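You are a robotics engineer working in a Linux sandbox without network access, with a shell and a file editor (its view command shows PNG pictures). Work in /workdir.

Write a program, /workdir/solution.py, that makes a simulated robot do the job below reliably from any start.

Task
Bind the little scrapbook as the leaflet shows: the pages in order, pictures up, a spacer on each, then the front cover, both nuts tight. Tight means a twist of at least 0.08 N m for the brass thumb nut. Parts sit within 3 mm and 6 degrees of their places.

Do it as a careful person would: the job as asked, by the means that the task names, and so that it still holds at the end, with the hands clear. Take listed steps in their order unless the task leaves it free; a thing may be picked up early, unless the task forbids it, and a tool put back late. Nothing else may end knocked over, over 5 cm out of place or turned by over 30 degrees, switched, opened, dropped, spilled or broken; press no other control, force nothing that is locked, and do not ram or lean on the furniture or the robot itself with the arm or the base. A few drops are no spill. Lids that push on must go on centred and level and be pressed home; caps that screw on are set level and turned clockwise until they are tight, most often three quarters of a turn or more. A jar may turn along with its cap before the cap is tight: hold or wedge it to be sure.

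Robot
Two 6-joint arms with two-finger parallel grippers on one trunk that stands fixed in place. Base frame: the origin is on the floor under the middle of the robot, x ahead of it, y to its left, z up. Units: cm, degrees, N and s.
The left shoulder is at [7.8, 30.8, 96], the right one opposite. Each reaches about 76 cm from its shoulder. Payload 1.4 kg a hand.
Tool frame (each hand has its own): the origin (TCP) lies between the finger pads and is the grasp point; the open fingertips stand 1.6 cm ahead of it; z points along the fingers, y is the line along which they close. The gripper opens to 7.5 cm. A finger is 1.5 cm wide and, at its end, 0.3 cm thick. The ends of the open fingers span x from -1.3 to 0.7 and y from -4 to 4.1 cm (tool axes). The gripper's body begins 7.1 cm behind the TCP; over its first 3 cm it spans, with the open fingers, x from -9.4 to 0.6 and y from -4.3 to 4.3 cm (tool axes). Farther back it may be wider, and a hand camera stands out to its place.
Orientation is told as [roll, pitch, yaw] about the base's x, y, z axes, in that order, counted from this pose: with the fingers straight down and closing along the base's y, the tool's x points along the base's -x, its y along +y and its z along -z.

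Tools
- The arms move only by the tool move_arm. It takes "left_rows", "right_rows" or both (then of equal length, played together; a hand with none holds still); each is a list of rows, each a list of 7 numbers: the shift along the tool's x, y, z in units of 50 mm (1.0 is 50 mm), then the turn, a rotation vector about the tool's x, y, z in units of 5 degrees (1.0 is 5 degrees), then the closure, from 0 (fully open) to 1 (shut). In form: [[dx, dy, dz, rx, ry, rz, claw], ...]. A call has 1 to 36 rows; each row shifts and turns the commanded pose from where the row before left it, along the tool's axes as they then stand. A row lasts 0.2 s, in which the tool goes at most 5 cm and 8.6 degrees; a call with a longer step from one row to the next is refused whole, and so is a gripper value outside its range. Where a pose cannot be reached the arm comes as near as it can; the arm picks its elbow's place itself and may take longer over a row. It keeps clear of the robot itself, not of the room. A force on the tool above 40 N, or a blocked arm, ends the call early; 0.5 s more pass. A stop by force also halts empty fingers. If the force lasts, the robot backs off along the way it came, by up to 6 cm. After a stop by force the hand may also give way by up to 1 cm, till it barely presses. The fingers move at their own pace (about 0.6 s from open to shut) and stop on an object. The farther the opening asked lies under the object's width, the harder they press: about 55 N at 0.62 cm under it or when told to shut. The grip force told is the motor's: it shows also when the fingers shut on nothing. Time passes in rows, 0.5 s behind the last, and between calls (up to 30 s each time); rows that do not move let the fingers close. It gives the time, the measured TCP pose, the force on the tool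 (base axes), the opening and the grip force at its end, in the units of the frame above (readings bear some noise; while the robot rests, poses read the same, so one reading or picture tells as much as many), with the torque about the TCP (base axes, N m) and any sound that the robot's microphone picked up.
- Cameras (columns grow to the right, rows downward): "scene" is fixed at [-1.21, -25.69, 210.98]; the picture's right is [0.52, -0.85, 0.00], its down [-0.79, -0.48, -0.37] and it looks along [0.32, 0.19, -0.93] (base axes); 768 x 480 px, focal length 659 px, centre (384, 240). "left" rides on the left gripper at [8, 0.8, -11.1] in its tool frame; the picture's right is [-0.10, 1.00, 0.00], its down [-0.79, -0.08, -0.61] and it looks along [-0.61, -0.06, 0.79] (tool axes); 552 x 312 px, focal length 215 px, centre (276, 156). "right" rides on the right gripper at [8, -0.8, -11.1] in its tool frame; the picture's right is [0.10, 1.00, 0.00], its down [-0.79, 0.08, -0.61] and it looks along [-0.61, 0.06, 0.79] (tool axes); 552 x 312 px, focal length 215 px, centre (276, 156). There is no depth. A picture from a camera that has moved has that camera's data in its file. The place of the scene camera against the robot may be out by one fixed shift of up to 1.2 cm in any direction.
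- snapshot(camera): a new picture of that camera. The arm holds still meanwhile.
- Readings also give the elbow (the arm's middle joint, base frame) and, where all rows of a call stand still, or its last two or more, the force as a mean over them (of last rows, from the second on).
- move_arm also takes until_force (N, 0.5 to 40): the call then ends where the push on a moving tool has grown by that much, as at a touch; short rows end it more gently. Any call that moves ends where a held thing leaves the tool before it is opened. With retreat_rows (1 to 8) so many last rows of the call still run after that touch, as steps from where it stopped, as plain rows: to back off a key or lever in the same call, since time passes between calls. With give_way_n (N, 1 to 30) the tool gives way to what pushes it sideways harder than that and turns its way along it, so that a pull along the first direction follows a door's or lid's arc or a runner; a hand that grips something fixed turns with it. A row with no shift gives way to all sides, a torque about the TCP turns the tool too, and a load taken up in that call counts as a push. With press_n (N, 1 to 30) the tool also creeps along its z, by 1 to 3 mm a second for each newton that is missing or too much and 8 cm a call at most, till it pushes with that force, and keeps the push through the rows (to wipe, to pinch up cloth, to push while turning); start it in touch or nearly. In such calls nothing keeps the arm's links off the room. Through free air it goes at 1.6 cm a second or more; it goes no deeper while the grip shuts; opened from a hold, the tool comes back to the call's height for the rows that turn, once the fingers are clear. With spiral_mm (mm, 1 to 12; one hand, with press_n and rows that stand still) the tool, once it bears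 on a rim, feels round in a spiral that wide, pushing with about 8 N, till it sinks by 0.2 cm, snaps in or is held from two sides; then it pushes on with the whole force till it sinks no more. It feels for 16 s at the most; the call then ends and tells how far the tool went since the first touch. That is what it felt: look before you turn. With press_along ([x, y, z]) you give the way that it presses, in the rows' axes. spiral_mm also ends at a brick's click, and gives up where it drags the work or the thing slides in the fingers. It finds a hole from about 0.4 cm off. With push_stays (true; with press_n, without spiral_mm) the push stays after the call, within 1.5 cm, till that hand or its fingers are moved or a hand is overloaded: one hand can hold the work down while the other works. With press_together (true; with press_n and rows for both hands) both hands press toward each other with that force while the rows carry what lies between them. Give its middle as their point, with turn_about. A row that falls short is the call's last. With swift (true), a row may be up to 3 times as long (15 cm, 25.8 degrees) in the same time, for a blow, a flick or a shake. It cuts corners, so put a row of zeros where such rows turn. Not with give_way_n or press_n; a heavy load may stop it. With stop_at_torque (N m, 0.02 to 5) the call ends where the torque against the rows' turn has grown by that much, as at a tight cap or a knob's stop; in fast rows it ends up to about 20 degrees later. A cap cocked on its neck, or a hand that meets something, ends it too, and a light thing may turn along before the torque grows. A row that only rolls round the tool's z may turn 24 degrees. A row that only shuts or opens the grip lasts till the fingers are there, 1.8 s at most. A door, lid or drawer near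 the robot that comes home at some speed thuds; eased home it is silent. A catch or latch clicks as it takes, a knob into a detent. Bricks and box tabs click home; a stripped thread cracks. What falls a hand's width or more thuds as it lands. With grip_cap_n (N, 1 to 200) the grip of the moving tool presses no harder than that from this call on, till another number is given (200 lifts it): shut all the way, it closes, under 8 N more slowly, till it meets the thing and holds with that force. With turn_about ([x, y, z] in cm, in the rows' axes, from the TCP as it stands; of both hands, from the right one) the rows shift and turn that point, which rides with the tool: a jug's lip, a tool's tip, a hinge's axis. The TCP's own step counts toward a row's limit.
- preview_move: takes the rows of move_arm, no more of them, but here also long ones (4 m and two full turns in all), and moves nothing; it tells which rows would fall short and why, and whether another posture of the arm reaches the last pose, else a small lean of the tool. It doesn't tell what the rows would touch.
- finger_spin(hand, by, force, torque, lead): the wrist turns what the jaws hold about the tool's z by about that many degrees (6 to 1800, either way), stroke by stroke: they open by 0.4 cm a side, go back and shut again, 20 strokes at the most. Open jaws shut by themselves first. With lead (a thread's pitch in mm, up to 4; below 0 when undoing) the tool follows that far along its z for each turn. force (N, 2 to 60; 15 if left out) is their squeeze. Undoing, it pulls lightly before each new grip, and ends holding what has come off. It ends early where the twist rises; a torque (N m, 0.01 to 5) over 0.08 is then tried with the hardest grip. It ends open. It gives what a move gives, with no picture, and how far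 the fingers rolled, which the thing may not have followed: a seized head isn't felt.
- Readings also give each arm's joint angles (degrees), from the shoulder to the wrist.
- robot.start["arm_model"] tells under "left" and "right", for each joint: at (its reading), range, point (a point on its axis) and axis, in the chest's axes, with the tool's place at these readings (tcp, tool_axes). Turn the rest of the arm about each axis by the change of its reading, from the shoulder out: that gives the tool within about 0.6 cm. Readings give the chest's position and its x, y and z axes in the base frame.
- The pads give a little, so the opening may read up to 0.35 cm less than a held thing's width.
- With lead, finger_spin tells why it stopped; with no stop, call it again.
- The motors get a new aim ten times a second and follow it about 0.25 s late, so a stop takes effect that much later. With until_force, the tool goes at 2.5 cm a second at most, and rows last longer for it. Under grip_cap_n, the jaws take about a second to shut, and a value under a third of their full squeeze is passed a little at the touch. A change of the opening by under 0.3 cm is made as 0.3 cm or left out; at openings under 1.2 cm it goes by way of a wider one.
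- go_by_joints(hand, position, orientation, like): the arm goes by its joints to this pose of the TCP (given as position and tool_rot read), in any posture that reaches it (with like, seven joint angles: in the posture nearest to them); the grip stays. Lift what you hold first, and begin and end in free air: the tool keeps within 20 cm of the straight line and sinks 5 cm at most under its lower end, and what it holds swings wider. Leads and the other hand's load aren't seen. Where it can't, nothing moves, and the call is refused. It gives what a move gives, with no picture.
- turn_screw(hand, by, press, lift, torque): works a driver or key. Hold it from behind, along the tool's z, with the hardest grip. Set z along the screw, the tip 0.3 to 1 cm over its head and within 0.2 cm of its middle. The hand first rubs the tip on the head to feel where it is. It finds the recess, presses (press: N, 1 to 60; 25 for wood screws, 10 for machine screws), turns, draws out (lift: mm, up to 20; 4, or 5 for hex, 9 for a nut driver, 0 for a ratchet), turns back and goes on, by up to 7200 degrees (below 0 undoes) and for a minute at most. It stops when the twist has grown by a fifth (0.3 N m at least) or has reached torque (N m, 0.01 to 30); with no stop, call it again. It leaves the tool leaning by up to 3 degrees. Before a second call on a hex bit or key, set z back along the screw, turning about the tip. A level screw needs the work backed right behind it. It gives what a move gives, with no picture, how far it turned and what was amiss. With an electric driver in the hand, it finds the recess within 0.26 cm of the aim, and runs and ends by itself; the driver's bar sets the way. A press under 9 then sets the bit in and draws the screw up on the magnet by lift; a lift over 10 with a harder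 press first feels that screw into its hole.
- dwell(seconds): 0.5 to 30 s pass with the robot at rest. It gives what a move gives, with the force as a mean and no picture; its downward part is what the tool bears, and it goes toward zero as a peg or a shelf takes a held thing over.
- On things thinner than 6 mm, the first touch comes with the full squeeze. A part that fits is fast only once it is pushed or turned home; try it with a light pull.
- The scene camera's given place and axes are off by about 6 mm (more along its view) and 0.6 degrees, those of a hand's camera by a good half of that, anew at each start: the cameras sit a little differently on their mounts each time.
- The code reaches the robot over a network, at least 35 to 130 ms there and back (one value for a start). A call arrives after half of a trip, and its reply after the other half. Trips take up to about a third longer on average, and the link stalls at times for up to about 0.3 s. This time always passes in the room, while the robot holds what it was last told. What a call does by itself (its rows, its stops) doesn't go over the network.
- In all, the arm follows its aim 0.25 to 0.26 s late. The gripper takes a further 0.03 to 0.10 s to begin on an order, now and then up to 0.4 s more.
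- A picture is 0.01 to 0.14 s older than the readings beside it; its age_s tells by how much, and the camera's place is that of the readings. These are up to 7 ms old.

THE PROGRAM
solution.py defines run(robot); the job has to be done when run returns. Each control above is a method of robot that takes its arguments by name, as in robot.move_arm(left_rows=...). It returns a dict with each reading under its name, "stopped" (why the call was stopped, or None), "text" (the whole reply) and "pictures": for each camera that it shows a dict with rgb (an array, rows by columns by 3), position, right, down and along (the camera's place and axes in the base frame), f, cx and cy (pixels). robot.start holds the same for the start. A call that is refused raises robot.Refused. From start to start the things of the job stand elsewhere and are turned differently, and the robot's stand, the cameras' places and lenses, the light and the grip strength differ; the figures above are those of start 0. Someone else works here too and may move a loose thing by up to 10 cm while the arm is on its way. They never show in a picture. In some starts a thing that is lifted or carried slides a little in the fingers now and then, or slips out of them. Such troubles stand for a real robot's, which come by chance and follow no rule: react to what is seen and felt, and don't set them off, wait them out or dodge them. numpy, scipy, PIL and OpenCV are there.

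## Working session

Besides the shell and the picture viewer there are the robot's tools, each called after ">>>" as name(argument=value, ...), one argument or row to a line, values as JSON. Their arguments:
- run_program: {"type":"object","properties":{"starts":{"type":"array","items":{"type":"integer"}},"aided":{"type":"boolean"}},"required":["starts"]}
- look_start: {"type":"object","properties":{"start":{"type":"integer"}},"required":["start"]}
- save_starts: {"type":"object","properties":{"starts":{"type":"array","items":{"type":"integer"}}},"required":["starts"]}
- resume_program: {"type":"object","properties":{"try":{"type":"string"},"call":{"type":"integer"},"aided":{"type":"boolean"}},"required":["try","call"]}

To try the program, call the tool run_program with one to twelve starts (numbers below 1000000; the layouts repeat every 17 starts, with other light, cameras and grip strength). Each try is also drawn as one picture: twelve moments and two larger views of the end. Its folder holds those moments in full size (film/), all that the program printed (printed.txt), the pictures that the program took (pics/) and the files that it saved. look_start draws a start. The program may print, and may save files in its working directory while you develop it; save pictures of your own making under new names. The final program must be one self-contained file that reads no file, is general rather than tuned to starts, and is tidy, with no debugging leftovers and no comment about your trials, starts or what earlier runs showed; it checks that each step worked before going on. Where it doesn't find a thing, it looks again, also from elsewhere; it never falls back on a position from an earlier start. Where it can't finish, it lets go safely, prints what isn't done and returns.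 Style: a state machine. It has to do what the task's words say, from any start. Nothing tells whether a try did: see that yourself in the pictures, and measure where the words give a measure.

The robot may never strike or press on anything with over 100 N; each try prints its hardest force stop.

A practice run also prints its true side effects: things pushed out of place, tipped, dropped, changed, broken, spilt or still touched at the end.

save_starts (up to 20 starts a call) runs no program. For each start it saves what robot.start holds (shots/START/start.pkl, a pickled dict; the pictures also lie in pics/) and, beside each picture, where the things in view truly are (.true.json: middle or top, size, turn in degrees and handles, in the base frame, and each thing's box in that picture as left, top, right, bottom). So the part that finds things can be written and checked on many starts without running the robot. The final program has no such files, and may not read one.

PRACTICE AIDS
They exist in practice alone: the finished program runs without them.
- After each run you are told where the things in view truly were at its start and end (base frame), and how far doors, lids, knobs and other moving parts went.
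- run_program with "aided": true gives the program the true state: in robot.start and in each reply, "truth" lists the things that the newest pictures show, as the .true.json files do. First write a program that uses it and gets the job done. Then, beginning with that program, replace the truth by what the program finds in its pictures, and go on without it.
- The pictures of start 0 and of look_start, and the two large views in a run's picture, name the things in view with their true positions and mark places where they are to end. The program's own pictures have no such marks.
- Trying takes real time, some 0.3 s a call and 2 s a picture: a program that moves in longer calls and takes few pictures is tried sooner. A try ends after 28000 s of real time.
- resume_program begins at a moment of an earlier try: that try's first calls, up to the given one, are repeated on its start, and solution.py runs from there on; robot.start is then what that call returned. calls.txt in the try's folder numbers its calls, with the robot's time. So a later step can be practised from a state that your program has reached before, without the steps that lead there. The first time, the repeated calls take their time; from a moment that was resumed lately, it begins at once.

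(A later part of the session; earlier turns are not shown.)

```bash
cd /workdir; ls; wc -l src/*.py
```

```text
__pycache__
dev
old
pics
runs
shots
solution.py
src
start0
v
   84 src/a_geom.py
   79 src/b_belief.py
  235 src/c_models.py
  250 src/d_vision.py
  238 src/e_arm.py
  338 src/f_scene.py
  229 src/g_plan.py
  484 src/h_job.py
 1937 total
```

```bash
cd /workdir; cat src/a_geom.py src/b_belief.py
```

```text
"""Binds the little scrapbook: four pages with a spacer on each, the front cover, two thumb nuts.

The hand cameras find everything. Models of the things are fitted to the edges in each picture,
and one Kalman filter holds the poses of the things together with the errors of the arms' readings.
A state machine picks, threads and screws, and checks each step in a picture before it goes on.
Units are cm and degrees; the turns inside pose changes are radians.
"""
import collections
import functools
import itertools

import cv2
import numpy as np
from scipy.linalg import block_diag
from scipy.ndimage import gaussian_filter1d
from scipy.spatial import ConvexHull
from scipy.spatial.transform import Rotation

# ---------------------------------------------------------------- geometry

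X, Y, Z = np.eye(3)
FINGERS_DOWN = np.diag([-1.0, 1.0, -1.0])


def rotation(vector):
    return cv2.Rodrigues(np.asarray(vector, float))[0]


def turn(axis, degrees):
    return rotation(np.radians(degrees) * np.asarray(axis, float))


def pose(rot=np.eye(3), at=(0, 0, 0)):
    matrix = np.eye(4)
    matrix[:3, :3], matrix[:3, 3] = rot, at
    return matrix


def inv(matrix):
    return pose(matrix[:3, :3].T, -matrix[:3, :3].T @ matrix[:3, 3])


def apply(matrix, points):
    return np.asarray(points, float) @ matrix[:3, :3].T + matrix[:3, 3]


def raised(matrix, height):
    return pose(at=height * Z) @ matrix


def nudge(matrix, change):
    """The pose shifted by change[:3] and turned by change[3:] about its own origin."""
    return pose(rotation(change[3:]) @ matrix[:3, :3], matrix[:3, 3] + change[:3])


def change_between(start, end):
    """The change that nudges start into end."""
    return np.r_[end[:3, 3] - start[:3, 3], Rotation.from_matrix(end[:3, :3] @ start[:3, :3].T).as_rotvec()]


def carried_to(lever):
    """Turns a change told at one point into the same motion told at the point + lever."""
    matrix = np.eye(6)
    matrix[:3, 3:] = np.cross(np.eye(3), lever).T
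    return matrix


def heading(matrix):
    return np.degrees(np.arctan2(matrix[1, 0], matrix[0, 0]))


def tilt(matrix):
    return np.degrees(np.arccos(np.clip(matrix[2, 2], -1, 1)))


def unit(vectors):
    return vectors / np.maximum(np.linalg.norm(vectors, axis=-1, keepdims=True), 1e-9)


def spread(shift, degrees):
    """Six standard deviations of a pose, from one or three each for its place and its turn."""
    return np.r_[np.broadcast_to(shift, 3), np.radians(np.broadcast_to(degrees, 3))]


# ---------------------------------------------------------------- belief

class Belief:
    """Mean and covariance of all that is estimated, in blocks of six numbers."""

    def __init__(self):
        self.mean, self.cov = np.zeros(0), np.zeros((0, 0))

    @property
    def state(self):
        return self.mean.copy(), self.cov.copy()

    @state.setter
    def state(self, state):
        self.mean, self.cov = (array.copy() for array in state)

    def add(self, deviations):
        self.mean = np.r_[self.mean, np.zeros(6)]
        self.cov = block_diag(self.cov, np.diag(np.square(deviations)))
        return slice(len(self.mean) - 6, len(self.mean))

    def loosen(self, slot, deviations):
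        self.cov[slot, slot] += np.diag(np.square(deviations))

    def fade(self, slot, keep, deviations):
        """Keeps a share of what is known of a block and lets the rest go back to the given spread."""
        self.mean[slot] *= keep
        self.cov[slot] *= keep
        self.cov[:, slot] *= keep
        self.loosen(slot, np.sqrt(1 - keep ** 2) * deviations)

    def tell(self, index, value, deviation):
        """Takes in a measurement of one number."""
        gain = self.cov[index] / (self.cov[index, index] + deviation ** 2)
        self.mean = self.mean + gain * (value - self.mean[index])
        self.cov = self.cov - np.outer(gain, self.cov[index])


class Frame:
    """An uncertain pose, told against a parent frame or, without one, against the robot's base."""

    def __init__(self, belief, parent=None, anchor=np.eye(4), deviations=np.zeros(6)):
        self.belief, self.parent, self.anchor = belief, parent, anchor
        self.slot = belief.add(deviations)

    @property
    def local(self):
        return nudge(self.anchor, self.belief.mean[self.slot])

    @property
    def pose(self):
        return self.parent.pose @ self.local if self.parent else self.local

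    def motion(self, point):
        """How the frame moves, told at a point in base axes, as the belief's numbers change."""
        rows = self.parent.motion(point) if self.parent else np.zeros((6, len(self.belief.mean)))
        axes = self.parent.pose[:3, :3] if self.parent else np.eye(3)
        rows[:, self.slot] += carried_to(point - self.pose[:3, 3]) @ np.kron(np.eye(2), axes)
        return rows

    def put(self, parent, local, deviations):
        """Forgets where the frame was and sets it anew."""
        self.parent, self.anchor = parent, local
        self.belief.fade(self.slot, 0, deviations)

    def hand_to(self, parent):
        """Keeps the frame where it is, but lets it ride with another parent from now on."""
        here = self.pose
        mix = np.eye(len(self.belief.mean))
        mix[self.slot] = np.kron(np.eye(2), parent.pose[:3, :3].T) @ (
            self.motion(here[:3, 3]) - parent.motion(here[:3, 3]))
        self.belief.cov = mix @ self.belief.cov @ mix.T
        self.parent, self.anchor = parent, inv(parent.pose) @ here
        self.belief.mean[self.slot] = 0

    def loosen(self, shift, degrees):
        self.belief.loosen(self.slot, spread(shift, degrees))
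```

```bash
cd /workdir; cat src/e_arm.py
```

```text
# ---------------------------------------------------------------- arms
# Joints here: swing, shoulder, elbow, wrist pitch, wrist side, roll.

SHOULDERS = dict(left=np.array([6.0, 30.0, 96.0]), right=np.array([6.0, -30.0, 96.0]))
SHOULDER_OUT, UPPER_ARM, FOREARM, STRAIGHT_ELBOW, WRIST_LINK = 2.0, 26.4, 25.224, 13.76, 7.4
WRIST_TO_TCP = np.array([4.4, 0, 16.6])
JOINT_LOW, JOINT_HIGH = np.array([-110, -40, 18, -87.5, -85, -117.5]), np.array([110, 110, 150, 87.5, 85, 117.5])
FRICTION = np.array([0.25, 1.0, 0.7, 0.9, 0.5, 0.5])
LEAST_STROKE = np.array([1.2, 2.8, 2.5, 2.5, 1.8, 1.8])
SLACK = spread(0.22, 0.35)
ROW_UNITS = spread(5, 5)
OPEN = 7.5


def tool_at(shoulder, joints):
    swing, upper, elbow, wrist, side, roll = joints
    pitch = 180 - upper - elbow - wrist
    links, angles = [UPPER_ARM, FOREARM, WRIST_LINK], np.radians([upper, upper + elbow - STRAIGHT_ELBOW, 180 - pitch])
    plane = turn(Z, swing)
    rot = plane @ turn(Y, -pitch) @ turn(X, side) @ turn(Z, roll) @ FINGERS_DOWN
    return pose(rot, shoulder + plane @ (SHOULDER_OUT + links @ np.sin(angles), 0, links @ np.cos(angles))
                + rot @ WRIST_TO_TCP)


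def joints_at(shoulder, tool):
    """The joint angles for a pose of the tool. Beyond reach, the elbow's angle falls below straight."""
    wrist = tool[:3, 3] - tool[:3, :3] @ WRIST_TO_TCP - shoulder
    swing = np.degrees(np.arctan2(wrist[1], wrist[0]))
    rot = turn(Z, -swing) @ tool[:3, :3] @ FINGERS_DOWN
    pitch, side, roll = np.arctan2(-rot[0, 2], rot[2, 2]), np.arcsin(-rot[1, 2]), np.arctan2(rot[1, 0], rot[1, 1])
    out = np.hypot(*wrist[:2]) - SHOULDER_OUT - WRIST_LINK * np.sin(pitch)
    up = wrist[2] + WRIST_LINK * np.cos(pitch)
    cosine = (out ** 2 + up ** 2 - UPPER_ARM ** 2 - FOREARM ** 2) / (2 * UPPER_ARM * FOREARM)
    bend = np.arccos(max(cosine, -1)) if cosine < 1 else 1 - cosine
    upper = np.arctan2(out, up) - np.arctan2(FOREARM * np.sin(bend), UPPER_ARM + FOREARM * np.cos(bend))
    upper, bend, pitch, side, roll = np.degrees([upper, bend, pitch, side, roll])
    elbow = bend + STRAIGHT_ELBOW
    return np.array([swing, upper, elbow, 180 - pitch - upper - elbow, side, roll])


def joint_room(joints):
    """The degrees that the joints have to spare. For the stretched arm, each cm to spare counts as four."""
    return min((joints - JOINT_LOW).min(), (JOINT_HIGH - joints).min(), 26 * np.radians(joints[2] - STRAIGHT_ELBOW) ** 2)


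class Setback(Exception):
    """A step did not work."""


class Stopped(Setback):
    """A move ended early."""


class Arm:
    """One arm. As a frame it is where the tool truly is: the readings plus their estimated errors."""

    def __init__(self, robot, belief, name):
        self.robot, self.belief, self.name, self.shoulder = robot, belief, name, SHOULDERS[name]
        self.offsets, self.slack = belief.add([1.0, 1.5, 2.0, 3.0, 3.0, 3.0]), belief.add(SLACK)
        self.joints = self.aim = self.command = self.rows_unconfirmed = self.reply = self.held_width = None
        self.droop, self.practice, self.opening, self.fingers_found = np.zeros(6), 0, OPEN, False
        self.take_reply(robot.start)
        self.lose_aim()
        mount = inv(tool_at(self.shoulder, self.joints)) @ told_pose(robot.start['pictures'][name])
        self.camera = Frame(belief, self, mount, spread(0.2, 0.35))
        self.fingers = [Body('finger', finger_shape(side), self) for side in (-1, 1)]
        self.palm = Body('palm', palm_shape(), self)

    @property
    def pose(self):
        return self.pose_for(self.joints)

    def pose_for(self, joints):
        return nudge(tool_at(self.shoulder, joints + self.belief.mean[self.offsets]), self.belief.mean[self.slack])

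    def joints_for(self, tool):
        return joints_at(self.shoulder, nudge(tool, -self.belief.mean[self.slack])) - self.belief.mean[self.offsets]

    def room(self, tool):
        """How many degrees the joints have to spare at a pose; below zero it is out of reach."""
        return min(joint_room(self.joints_for(tool)), joint_room(joints_at(self.shoulder, tool)))

    def motion(self, point):
        here, rows = self.pose, np.zeros((6, len(self.belief.mean)))
        rows[:, self.slack] = np.eye(6)
        for index, step in enumerate(np.eye(6) * 0.01):
            change = (self.pose_for(self.joints + step) - here) / 0.01
            spin = change[:3, :3] @ here[:3, :3].T
            rows[:, self.offsets.start + index] = *change[:3, 3], spin[2, 1], spin[0, 2], spin[1, 0]
        return carried_to(point - here[:3, 3]) @ rows

    @property
    def width(self):
        return self.reply[self.name + '_width']

    def covers(self):
        """The bodies of the hand, as they stand now."""
        for side, finger in zip((-1, 1), self.fingers):
            finger.offset = pose(at=side * self.width / 2 * Y)
        return [*self.fingers, self.palm]

    def take_reading(self, tool):
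        if self.joints is not None:
            change = change_between(tool_at(self.shoulder, self.joints), tool)
            moved = np.linalg.norm(change * (1, 1, 1, 20, 20, 20))
            self.belief.fade(self.slack, np.exp(-moved / 40 - min(moved, 0.3) / 4), SLACK)
        self.joints = joints_at(self.shoulder, tool)

    def take_reply(self, reply):
        self.reply = reply
        rot = Rotation.from_euler('xyz', reply[self.name + '_tool_rot'], degrees=True).as_matrix()
        self.take_reading(pose(rot @ FINGERS_DOWN, reply[self.name + '_position']))

    def photograph(self):
        picture = self.robot.snapshot(camera=self.name)['pictures'][self.name]
        self.take_reading(told_pose(picture) @ inv(self.camera.anchor))
        return View(picture, self.camera)

    def lose_aim(self):
        """At the start and after a stop, the arm's aim is only known to lie near where it stands."""
        self.aim, self.command, self.rows_unconfirmed = self.joints, tool_at(self.shoulder, self.joints), np.inf

    def confirm_aim(self, after_rows=0):
        """Gives the aim as an absolute pose, since rows add up with small errors. For free air only."""
        if self.rows_unconfirmed <= after_rows:
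            return
        angles = Rotation.from_matrix(self.command[:3, :3] @ FINGERS_DOWN).as_euler('xyz', degrees=True)
        try:
            self.take_reply(self.robot.go_by_joints(
                hand=self.name, position=self.command[:3, 3].tolist(), orientation=angles.tolist(),
                like=list(self.reply[self.name + '_joint angles'])))
        except self.robot.Refused:
            return
        self.rows_unconfirmed = 0
        self.check_hold()

    def play(self, aims, openings=None, **options):
        """Moves through joint aims, a row for each, or more rows where a step is too long for one."""
        rows = []
        for aim, self.opening in zip(np.clip(aims, JOINT_LOW, JOINT_HIGH), openings or [self.opening] * len(aims)):
            change = change_between(self.command, tool_at(self.shoulder, aim))
            count = int(max(np.linalg.norm(change[:3]) / 4, np.degrees(np.linalg.norm(change[3:])) / 8.2)) + 1
            for share in np.arange(1, count + 1) / count:
                tool = tool_at(self.shoulder, self.aim + share * (aim - self.aim))
                row = np.round(change_between(np.eye(4), inv(self.command) @ tool) / ROW_UNITS, 3) * (aim != self.aim).any()
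                self.command = self.command @ nudge(np.eye(4), row * ROW_UNITS)
                rows.append([*row.tolist(), float(1 - self.opening / OPEN)])
            self.aim = aim
        self.rows_unconfirmed += len(rows)
        for first in range(0, len(rows), 36):
            self.take_reply(self.robot.move_arm(**{self.name + '_rows': rows[first:first + 36]}, **options))
            stopped = self.reply['stopped'] or 'out of reach' in self.reply['text'] and 'out of reach'
            if stopped:
                self.lose_aim()
            self.check_hold()
            if stopped:
                raise Stopped(f'the {self.name} arm stopped: {stopped}')

    def check_hold(self):
        """Opens at once when a held thing is gone, lest the fingers shut on something else."""
        if self.opening > 0:
            self.held_width = None
        elif self.held_width is None:
            self.held_width = self.width
        elif self.width < self.held_width - 0.4 or self.reply[self.name + '_finger_force'] < 1.5:
            self.play([self.aim], [min(self.held_width + 1.4, OPEN)])
            raise Setback(f'the {self.name} hand has lost its hold')

    def grip(self, force):
        self.play([self.aim], [0], grip_cap_n=force)

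    def release(self, opening):
        """Stops pressing on what the hand holds, then opens."""
        self.play([self.joints + self.droop] * 2, [self.opening, opening])

    def within_reach(self, tool):
        """The pose, drawn toward the shoulder as far as the elbow needs it."""
        inward = unit((self.shoulder - tool[:3, 3]) * (1, 1, 0))
        while min(self.joints_for(tool)[2], joints_at(self.shoulder, tool)[2]) < JOINT_LOW[2] + 4:
            tool = pose(at=0.2 * inward) @ tool
        return tool

    def route(self, start, end, step):
        """Joint angles along a straight way of the TCP."""
        first, last = self.joints_for(start), self.joints_for(end)
        change = change_between(start, end)
        count = int(max(np.linalg.norm(change[:3]) / step, np.abs(last - first)[5] / 7)) + 1
        return [self.joints_for(self.within_reach(pose(self.pose_for(first + share * (last - first))[:3, :3],
                                                       start[:3, 3] + share * change[:3])))
                for share in np.arange(1, count + 1) / count]

    def travel(self, tool, height, opening=None):
        """Goes to a pose, with the TCP no lower than height between the way up and the way down."""
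        here = self.pose
        up, over = (self.within_reach(raised(end, max(0, height - end[2, 3]))) for end in (here, tool))
        route = self.route(here, up, 1.5) + self.route(up, over, 3.0) + self.route(over, tool, 1.5)
        self.practice = 0
        self.play([joints + self.droop for joints in route], opening and [opening] * len(route))

    def rise(self, height):
        """Goes straight up to a height, if it is lower."""
        self.travel(self.within_reach(raised(self.pose, max(0, height - self.pose[2, 3]))), 0)
        self.confirm_aim()

    def approach(self, tool):
        """Backs off and comes down on a pose, always in the same way, so that the joints' friction repeats."""
        if self.room(tool) < -1:
            raise Setback(f'a pose is beyond the {self.name} arm')
        goal = self.joints_for(tool)
        stroke = goal - self.joints_for(self.within_reach(raised(tool, 2.0)))
        way = np.where(stroke < -0.05, -1, 1)
        stroke = way * np.maximum(np.abs(stroke), LEAST_STROKE)
        aim = goal + self.droop + way * FRICTION
        self.play([aim - share * stroke for share in (0.5, 1, 1, 0.8, 0.6, 0.4, 0.2, 0)])
        self.learn_droop(tool)

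    def learn_droop(self, tool):
        """Corrects later aims by how far the joints have stayed short of a pose; the more tries at a place, the less."""
        self.practice += 1
        self.droop = np.clip(self.droop + max(0.3, 0.7 / self.practice) * (self.joints_for(tool) - self.joints), -2, 2)

    def glide(self, tools, grip=None, **options):
        """Follows a smooth way, each joint aimed ahead by its friction. With grip, the fingers shut first."""
        goals = np.array([self.joints] + [self.joints_for(tool) for tool in tools])
        aims = list(goals[1:] + self.droop + np.clip(np.diff(goals, axis=0) / 0.15, -1, 1) * FRICTION)
        if grip:
            self.play([self.aim] + aims, [0] * len(goals), grip_cap_n=grip, **options)
        else:
            self.play(aims, **options)

    def shift(self, motion, rows=3, **options):
        """Adds a small motion, told in base axes as a change of the tool's pose, to the present aim."""
        here = self.pose
        start = self.joints_for(here)
        self.play([self.aim + self.joints_for(nudge(here, share * motion)) - start
                   for share in np.arange(1, rows + 1) / rows], **options)
```

```bash
cd /workdir; cat src/f_scene.py
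```

```text
# ---------------------------------------------------------------- scene

PAGES = ('blue', 'yellow', 'green', 'pink')
TABLE_ZONE, BOOK_ZONE = np.add(BOARD, (-12, -1, -14, 14)), (-8, 8, -15, 6)


class Part(Body):
    """A loose thing. Its frame rides with the board, a hand or the book, and with nothing while it is not found."""

    def __init__(self, name, shape, belief):
        super().__init__(name, shape, Frame(belief))
        self.level_known = self.bound = False

    @property
    def known(self):
        return self.frame.parent is not None

    @property
    def held(self):
        return isinstance(self.frame.parent, Arm)

    def loosen(self, shift, degrees):
        """Allows for a motion of the part: between the pads of a hand, on what it lies on, or freely."""
        if self.held:
            shares = (1, 0.1, 1), (0.15, 1, 0.15)
        else:
            shares = ((1, 1, 0), (0, 0, 1)) if self.level_known else (1, 1)
        self.frame.loosen(np.multiply(shift, shares[0]), np.multiply(degrees, shares[1]) * (0.2 if self.shape.round else 1))

    def forget(self):
        self.frame.parent, self.level_known, self.bound = None, False, False
        self.shape = NUT if self.shape.round else self.shape


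class Scene:
    """What is known of the arms and the things, and how pictures add to it."""

    def __init__(self, robot):
        self.belief, self.matches = Belief(), {}
        self.arms = [Arm(robot, self.belief, name) for name in ('left', 'right')]
        self.board, self.board_known = Frame(self.belief), False
        self.book = Frame(self.belief, self.board, deviations=spread((0.04, 0.04, 0.01), (0.1, 0.1, 0.4)))
        self.ground, self.cradle = Body('board', board_shape(), self.board), Body('cradle', cradle_shape(), self.board)
        self.back, self.rests = Body('back', back_shape(), self.book), Body('rests', rests_shape(), self.board)
        self.fixture = [self.ground, self.cradle, self.back, Body('posts', posts_shape(), self.book), self.rests]
        shapes = [(name + ' page', page_shape(COLOURS[name])) for name in PAGES]
        shapes += [('front cover', front_shape())] + [('spacer', spacer_shape())] * 4 + [('nut', NUT)] * 2
        self.parts = [Part(name, shape, self.belief) for name, shape in shapes]
        self.nuts = self.parts[-2:]

    @property
    def bodies(self):
        return self.fixture + [part for part in self.parts if part.known]

    @property
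    def covers(self):
        return [body for arm in self.arms for body in arm.covers()]

    @property
    def stack(self):
        return sorted((part for part in self.parts if part.bound and not part.shape.round), key=lambda part: part.frame.local[2, 3])

    @property
    def stack_top(self):
        return BACK_TOP + sum(part.shape.thickness for part in self.stack)

    def in_book(self, body):
        return inv(self.book.pose) @ body.pose

    def doubt(self, view, body):
        """By how many pixels a body may lie off in a view."""
        point = body.pose[:3, 3]
        motion = body.frame.motion(point) - view.camera.motion(point)
        return np.sqrt(np.trace(motion[:3] @ self.belief.cov @ motion[:3].T) / 2) * view.focus / np.linalg.norm(point - view.eye)

    def fit(self, view, wanted, reach, prior):
        """Moves the belief's mean to fit the wanted bodies' edges. Gives their matches and the new covariance."""
        belief = self.belief
        while True:
            view.follow()
            edges = measure_edges(view, self.bodies, self.covers, wanted, reach)
            if not edges:
                return {}, belief.cov
            for tolerance in np.maximum(0.5, 0.6 * reach * 0.6 ** np.arange(4)):
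                information, pull = map(sum, zip(*(group.equations(view, tolerance) for group in edges)))
                system = np.eye(len(prior)) + belief.cov @ information
                belief.mean = belief.mean + np.linalg.solve(system, belief.cov @ pull + prior - belief.mean)
                view.follow()
            if reach <= 2:
                cov = np.linalg.solve(system, belief.cov)
                return {group.body: group.match(view) for group in edges}, (cov + cov.T) / 2
            reach = max(2, round(reach / 2.2))

    def draws(self, count):
        return np.random.default_rng(0).multivariate_normal(self.belief.mean, self.belief.cov, count, method='eigh')

    def coarse_starts(self, view, count):
        """The likely values of the belief under which the models' colours fall best on the picture's."""
        pixels = view.grid(6)
        depth, colour, owner = view.cast(self.bodies + self.covers, pixels)
        use = np.isfinite(colour).all(1) & (owner < len(self.bodies))
        if not use.any():
            return []
        points = view.eye + depth[use, None] * view.rays(pixels[use])
        _, kind, sizes = np.unique(colour[use], axis=0, return_inverse=True, return_counts=True)
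        weights, expected = 1 / np.sqrt(sizes[kind.ravel()]), colour_features(colour[use])
        features = colour_features(cv2.blur(view.rgb, (3, 3)) / view.gain)
        draws, scores = self.draws(800), []
        for motion in (draws - self.belief.mean) @ (view.camera.motion(view.eye) - self.board.motion(view.eye)).T:
            spots = view.project(points, nudge(view.pose, motion))[0]
            column, row = np.clip(spots.round(), 0, view.size - 1).astype(int).T
            scores.append(weights @ np.exp(-0.5 * (((features[row, column] - expected) / (0.13, 0.15, 0.4)) ** 2).sum(1)))
        return draws[np.argsort(scores)[::-1][:count]]

    def best_fit(self, view, wanted, reach, starts):
        """Fits the wanted bodies from one start after the other, till they match: score, matches and state."""
        belief, prior = self.belief, self.belief.mean.copy()
        best, mostly_covered = (0, {}, belief.state), [self.rests, *self.stack[:-2]]
        for belief.mean in starts:
            matches, cov = self.fit(view, wanted, reach, prior)
            telling = [match for body, match in matches.items() if match > GOOD_MATCH or body not in mostly_covered]
            if telling and np.mean(telling) > best[0]:
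                best = np.mean(telling), matches, (belief.mean, cov)
            if best[0] > SURE_MATCH:
                break
        belief.mean = prior
        view.follow()
        return best

    def register(self, view):
        """Fits all that is known to a view, and learns from the bodies that match. Tells whether it fitted."""
        belief, prior = self.belief, self.belief.mean.copy()
        view.follow()
        view.balance(self.bodies + self.covers)
        reach = int(np.clip(2.5 * self.doubt(view, self.ground), 3, 12))
        best = self.best_fit(view, self.bodies, reach, [prior])
        if best[0] < SURE_MATCH:
            best = max(best, self.best_fit(view, self.bodies, 7, self.coarse_starts(view, 5)), key=lambda fit: fit[0])
        score, matches, (mean, cov) = best
        self.matches = matches if score > 0.45 else {}
        if self.matches:
            belief.mean = mean
            fitting = [body for body, match in self.matches.items() if match > body.shape.least_match]
            belief.cov = self.fit(view, fitting, 2, prior)[1] if 0 < len(fitting) < len(self.matches) else cov
            view.balance(self.bodies + self.covers)
        view.follow()
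        return bool(self.matches)

    def follow(self, view, body, loosen, enough):
        """Looks round a body's place for a better fit, in case that it has slid or tipped."""
        for shift, degrees in ((0.25, 4), (0.6, 12)):
            if self.matches.get(body, 1) > enough:
                break
            before = self.belief.state
            loosen(shift, degrees)
            match, _, state = self.best_fit(view, [body], 6, [self.belief.mean, *self.draws(4)])
            if match > max(GOOD_MATCH, self.matches[body] + 0.1):
                note('FOLLOWED', body.name, self.matches[body], match, state[0][body.frame.slot] - before[0][body.frame.slot])
                self.belief.state, self.matches[body] = state, match
            else:
                self.belief.state = before
            view.follow()

    def sees(self, part):
        return part.known and self.matches.get(part, 0) > part.shape.least_match

    def look(self, arm, focus=None):
        """Takes a picture and learns from it, most of all about one part."""
        view = arm.photograph()
        self.book.loosen((0.01, 0.01, 0), (0, 0, 0.1))
        for part in self.parts:
            if not part.bound:
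                part.loosen(0.01, 0.6 if part.held else 0.08)
        if not self.register(view):
            raise Setback('a picture shows nothing that is known')
        if focus and focus.known and focus.shape is not CROWN:
            self.follow(view, focus, focus.loosen, GOOD_MATCH if focus.held else SURE_MATCH)
        for part in self.parts:
            if self.sees(part) and not part.level_known and part.frame.parent is self.board:
                self.set_level(part)
        return view

    def shake_book(self):
        """Allows for the book having moved in its cradle, and the parts on their posts."""
        self.book.loosen((0.03, 0.03, 0), (0, 0, 0.5))
        for part in self.stack:
            part.frame.loosen((0.02, 0.02, 0.005), (0, 0, 0.5))

    def find_fingers(self, arm, view):
        """Learns from the open fingers' outline how the camera sits on the hand."""
        before = self.belief.state
        matches, cov = self.fit(view, arm.fingers + [self.ground], 6, before[0])
        arm.fingers_found = min(matches.get(finger, 0) for finger in arm.fingers) > GOOD_MATCH
        self.belief.state = (self.belief.mean, cov) if arm.fingers_found else before
        view.follow()

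    def set_level(self, part):
        """Takes in that a part lies flat on a rest, the board or the table, once that is plain."""
        place, height = part.frame.local, part.frame.slot.start + 2
        slant = 90 * round(tilt(place) / 90) * part.shape.round
        floor = place[2, 3] - {0: 0, 90: NUT_RADIUS, 180: NUT_HEIGHT + 0.05}[slant]
        level = min(REST_LEVEL, BOARD_LEVEL, TABLE_LEVEL, key=lambda level: abs(level - floor))
        most_gap, most_tilt = (0.42, 8) if slant else (0.2, 3)
        if self.belief.cov[height, height] < 0.12 ** 2 and abs(level - floor) < most_gap and abs(tilt(place) - slant) < most_tilt:
            part.frame.anchor = pose(turn(unit(np.cross(Z, place[:3, 2])), slant - tilt(place)) @ place[:3, :3], place[:3, 3])
            self.belief.mean[part.frame.slot] = change_between(part.frame.anchor, place)
            self.belief.tell(height, level - floor, 0.02)
            for index in (height + 1, height + 2):
                self.belief.tell(index, 0, np.radians(0.3))
            part.level_known = True

    def hider(self, view, bodies, twins=()):
        """A test for the points, given as pixels and depths, that bodies or hands hide or that lie over a twin."""
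        pixels = np.stack(np.meshgrid(*(np.arange(1, size, 3) for size in view.size)), -1)
        depth, _, owner = view.cast([*twins, *bodies, *self.covers], pixels)
        depth[(owner >= 0) & (owner < len(twins))] = 0
        depth = cv2.erode(np.minimum(depth, 1e3).reshape(pixels.shape[:2]), np.ones((2, 2)))
        return lambda pixels, far: depth[(pixels[:, 1] // 3).astype(int), (pixels[:, 0] // 3).astype(int)] < far - 0.1

    def find_board(self, view):
        """Looks for the back cover's white sheet on the green board."""
        features = colour_features(view.rgb)
        green = (features[..., :2] < 0.03).all(2) & (features[..., :2].sum(2) < -0.22)
        green &= view.rgb[..., 1] > np.percentile(view.rgb[..., 1], 20)
        if green.mean() < 0.04:
            return view
        view.gain = np.median(view.rgb[green], axis=0) / COLOURS['board']
        before = self.belief.state
        plane = pose(at=(0, 0, BOOK_HEIGHT + BACK_TOP))
        for guess in sum(colour_guesses(view, self.back.shape, plane, (20, 80, -50, 50), self.hider(view, []), 3), []):
            self.board.put(None, raised(guess, -BACK_TOP), spread((2, 2, 0.1), (0, 0, 6)))
            if self.register(view) and min(self.matches.get(body, 0) for body in self.fixture[:3]) > 0.82:
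                self.board_known = True
                break
            self.belief.state = before
        return view

    def confirm(self, view, part):
        """From close by, makes sure how a part lies, as other ways may have fitted from afar. Tells whether it lies as believed."""
        believed, match, frame = part.pose, self.matches.get(part, 0), part.frame
        before, needed = (self.belief.state, frame.parent, frame.anchor, part.level_known), merit(part, match) + 0.1
        note('merit', match, needed)
        if needed < 0.92:
            found = self.try_tips(view, part, *self.level_places(part))
            change = np.abs(apply(part.pose, np.outer((0, 1), Z)) - apply(believed, np.outer((0, 1), Z))).max()
            if match > part.shape.least_match and (not found or change < 0.25 or merit(part, self.matches[part]) < needed):
                self.belief.state, frame.parent, frame.anchor, part.level_known = before
                view.follow()
        if part.known and part.shape.round and shows_wrong_face(view, part):
            frame.put(self.board, inv(self.board.pose) @ part.pose @ NUT.turned(turn(X, 180)), spread(0.15, 4))
            part.level_known = False
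        return part.known and np.allclose(part.pose, believed)

    def review(self, view):
        """In an overview, follows the book and the loose parts, and forgets the parts that are gone from their place."""
        top = [self.back, *(part for part in self.stack if part.shape.long)][-1]
        self.follow(view, top, self.book.loosen, GOOD_MATCH)
        for part in self.parts:
            if part.known and not part.bound and part in self.matches and np.linalg.norm(part.middle - view.eye) < 42:
                self.follow(view, part, part.loosen, GOOD_MATCH)
                if self.matches[part] < FAIR_MATCH:
                    note('GONE', part.name, self.matches[part], part.frame.local)
                    part.forget()

    def places_by_colour(self, view, part, level, zone):
        """Lists of level poses on the board's frame, a list for each spot that has the part's colour."""
        rise = 0.6 * part.shape.high[2]
        twins = [other for other in self.parts if other.known and other.name == part.name]
        hidden = self.hider(view, self.bodies[1:], twins)
        guesses = colour_guesses(view, part.shape, raised(self.board.pose, level + rise), zone, hidden, 3)
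        return [[raised(inv(self.board.pose) @ guess, -rise) for guess in ways] for ways in guesses]

    def search(self, view, part):
        """Looks in a view for a part that lies level on its rests, the board or the table."""
        level, deviations = (BOARD_LEVEL, (1, 1, 0)) if part.shape.round else (REST_LEVEL - 0.2, (4, 4, 8))
        return any(self.try_places(view, part, self.board, places, spread((0.8, 0.8, 0.6), deviations), SURE_MATCH)
                   for places in self.places_by_colour(view, part, level, TABLE_ZONE))

    def search_posts(self, view, part):
        """Looks in a view for a part that sits on the posts, at any height."""
        heights = np.arange(self.stack_top, POST_TOP + 0.15, 0.3)
        if part.shape.round:
            part.shape, places = CROWN, [pose(at=foot + height * Z) for foot in HOLES for height in heights]
            return self.try_places(view, part, self.book, places, spread((0.05, 0.05, 0.1), (1, 1, 0)), GOOD_MATCH)
        places = [pose(rotation(sag * (height - self.stack_top) / 10 * X), height * Z)
                  for height in heights for sag in range(1 + part.shape.long)]
        return self.try_places(view, part, self.book, places, spread((0.1, 0.1, 0.2), (4, 4, 2)), SURE_MATCH)

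    def search_fallen(self, view, part):
        """Looks in a view for a part that lies tipped in any way, on the board or on the book."""
        for level, zone in ((REST_LEVEL - 0.4, TABLE_ZONE), (self.stack_top + 0.3, BOOK_ZONE)):
            for places in self.places_by_colour(view, part, level, zone):
                if self.try_tips(view, part, *places):
                    return self.try_tips(view, part, *self.level_places(part))
        return False

    def level_places(self, part):
        """The level poses on the board's frame that have the part's middle and, either way round, its heading."""
        place = inv(self.board.pose) @ pose(turn(Z, heading(part.pose)), part.middle) @ pose(at=-part.shape.middle)
        return [place @ part.shape.turned(turn(Z, half)) for half in ((0, 180) if part.shape.long else (0,))]

    def try_tips(self, view, part, *places):
        """Fits a part in all the ways that it may lie about some level places on the board's frame."""
        places = [place @ part.shape.turned(tip) for place in places for tip in part.shape.tips]
        return self.try_places(view, part, self.board, places, spread(0.8, 10), GOOD_MATCH)

    def try_places(self, view, part, parent, places, deviations, least):
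        """Fits a part from each of some places and keeps the best fit, if it is good enough."""
        before, results, part.level_known = self.belief.state, [], False
        for place in places:
            part.frame.put(parent, place, deviations)
            matches, cov = self.fit(view, [part], 5, self.belief.mean.copy())
            if matches.get(part, 0) > least and self.plausible(view, part):
                results.append((merit(part, matches[part]), matches[part], place, (self.belief.mean, cov)))
            self.belief.state = before
        if results:
            _, self.matches[part], part.frame.anchor, self.belief.state = max(results, key=lambda result: result[0])
            note('FOUND', part.name, self.matches[part], self.in_book(part), tilt(part.pose), len(places))
        else:
            part.forget()
        view.follow()
        return part.known

    def plausible(self, view, part):
        """Whether a fitted part lies where a part can lie, apart from its twins, and has its colour in the picture."""
        out, _, height = apply(inv(self.board.pose), part.middle)
        twins = [other for other in self.parts if other.known and other.name == part.name and (other.shape.round or not other.bound)]
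        if (out > TABLE_ZONE[1] or not TABLE_LEVEL - 0.4 < height < POST_TOP + 1.2 or self.cradle.gap(part.middle + 0.3 * Z) < 0.25
                or any(other is not part and np.linalg.norm(other.middle - part.middle) < 1.2 for other in twins)):
            return False
        corners = view.project(apply(part.pose, part.shape.bounds.corners))[0]
        pixels = view.grid(2)
        pixels = pixels[((pixels > corners.min(0)) & (pixels < corners.max(0))).all(1)]
        _, colour, owner = view.cast([part] + [body for body in self.bodies if body is not part] + self.covers, pixels)
        column, row = pixels[(owner == 0) & ((colour == part.shape.colour).all(1) | (part.shape is NUT))].T
        return len(row) > 3 and colour_likeness(view.rgb[row, column] / view.gain, part.shape).mean() > 0.25
```

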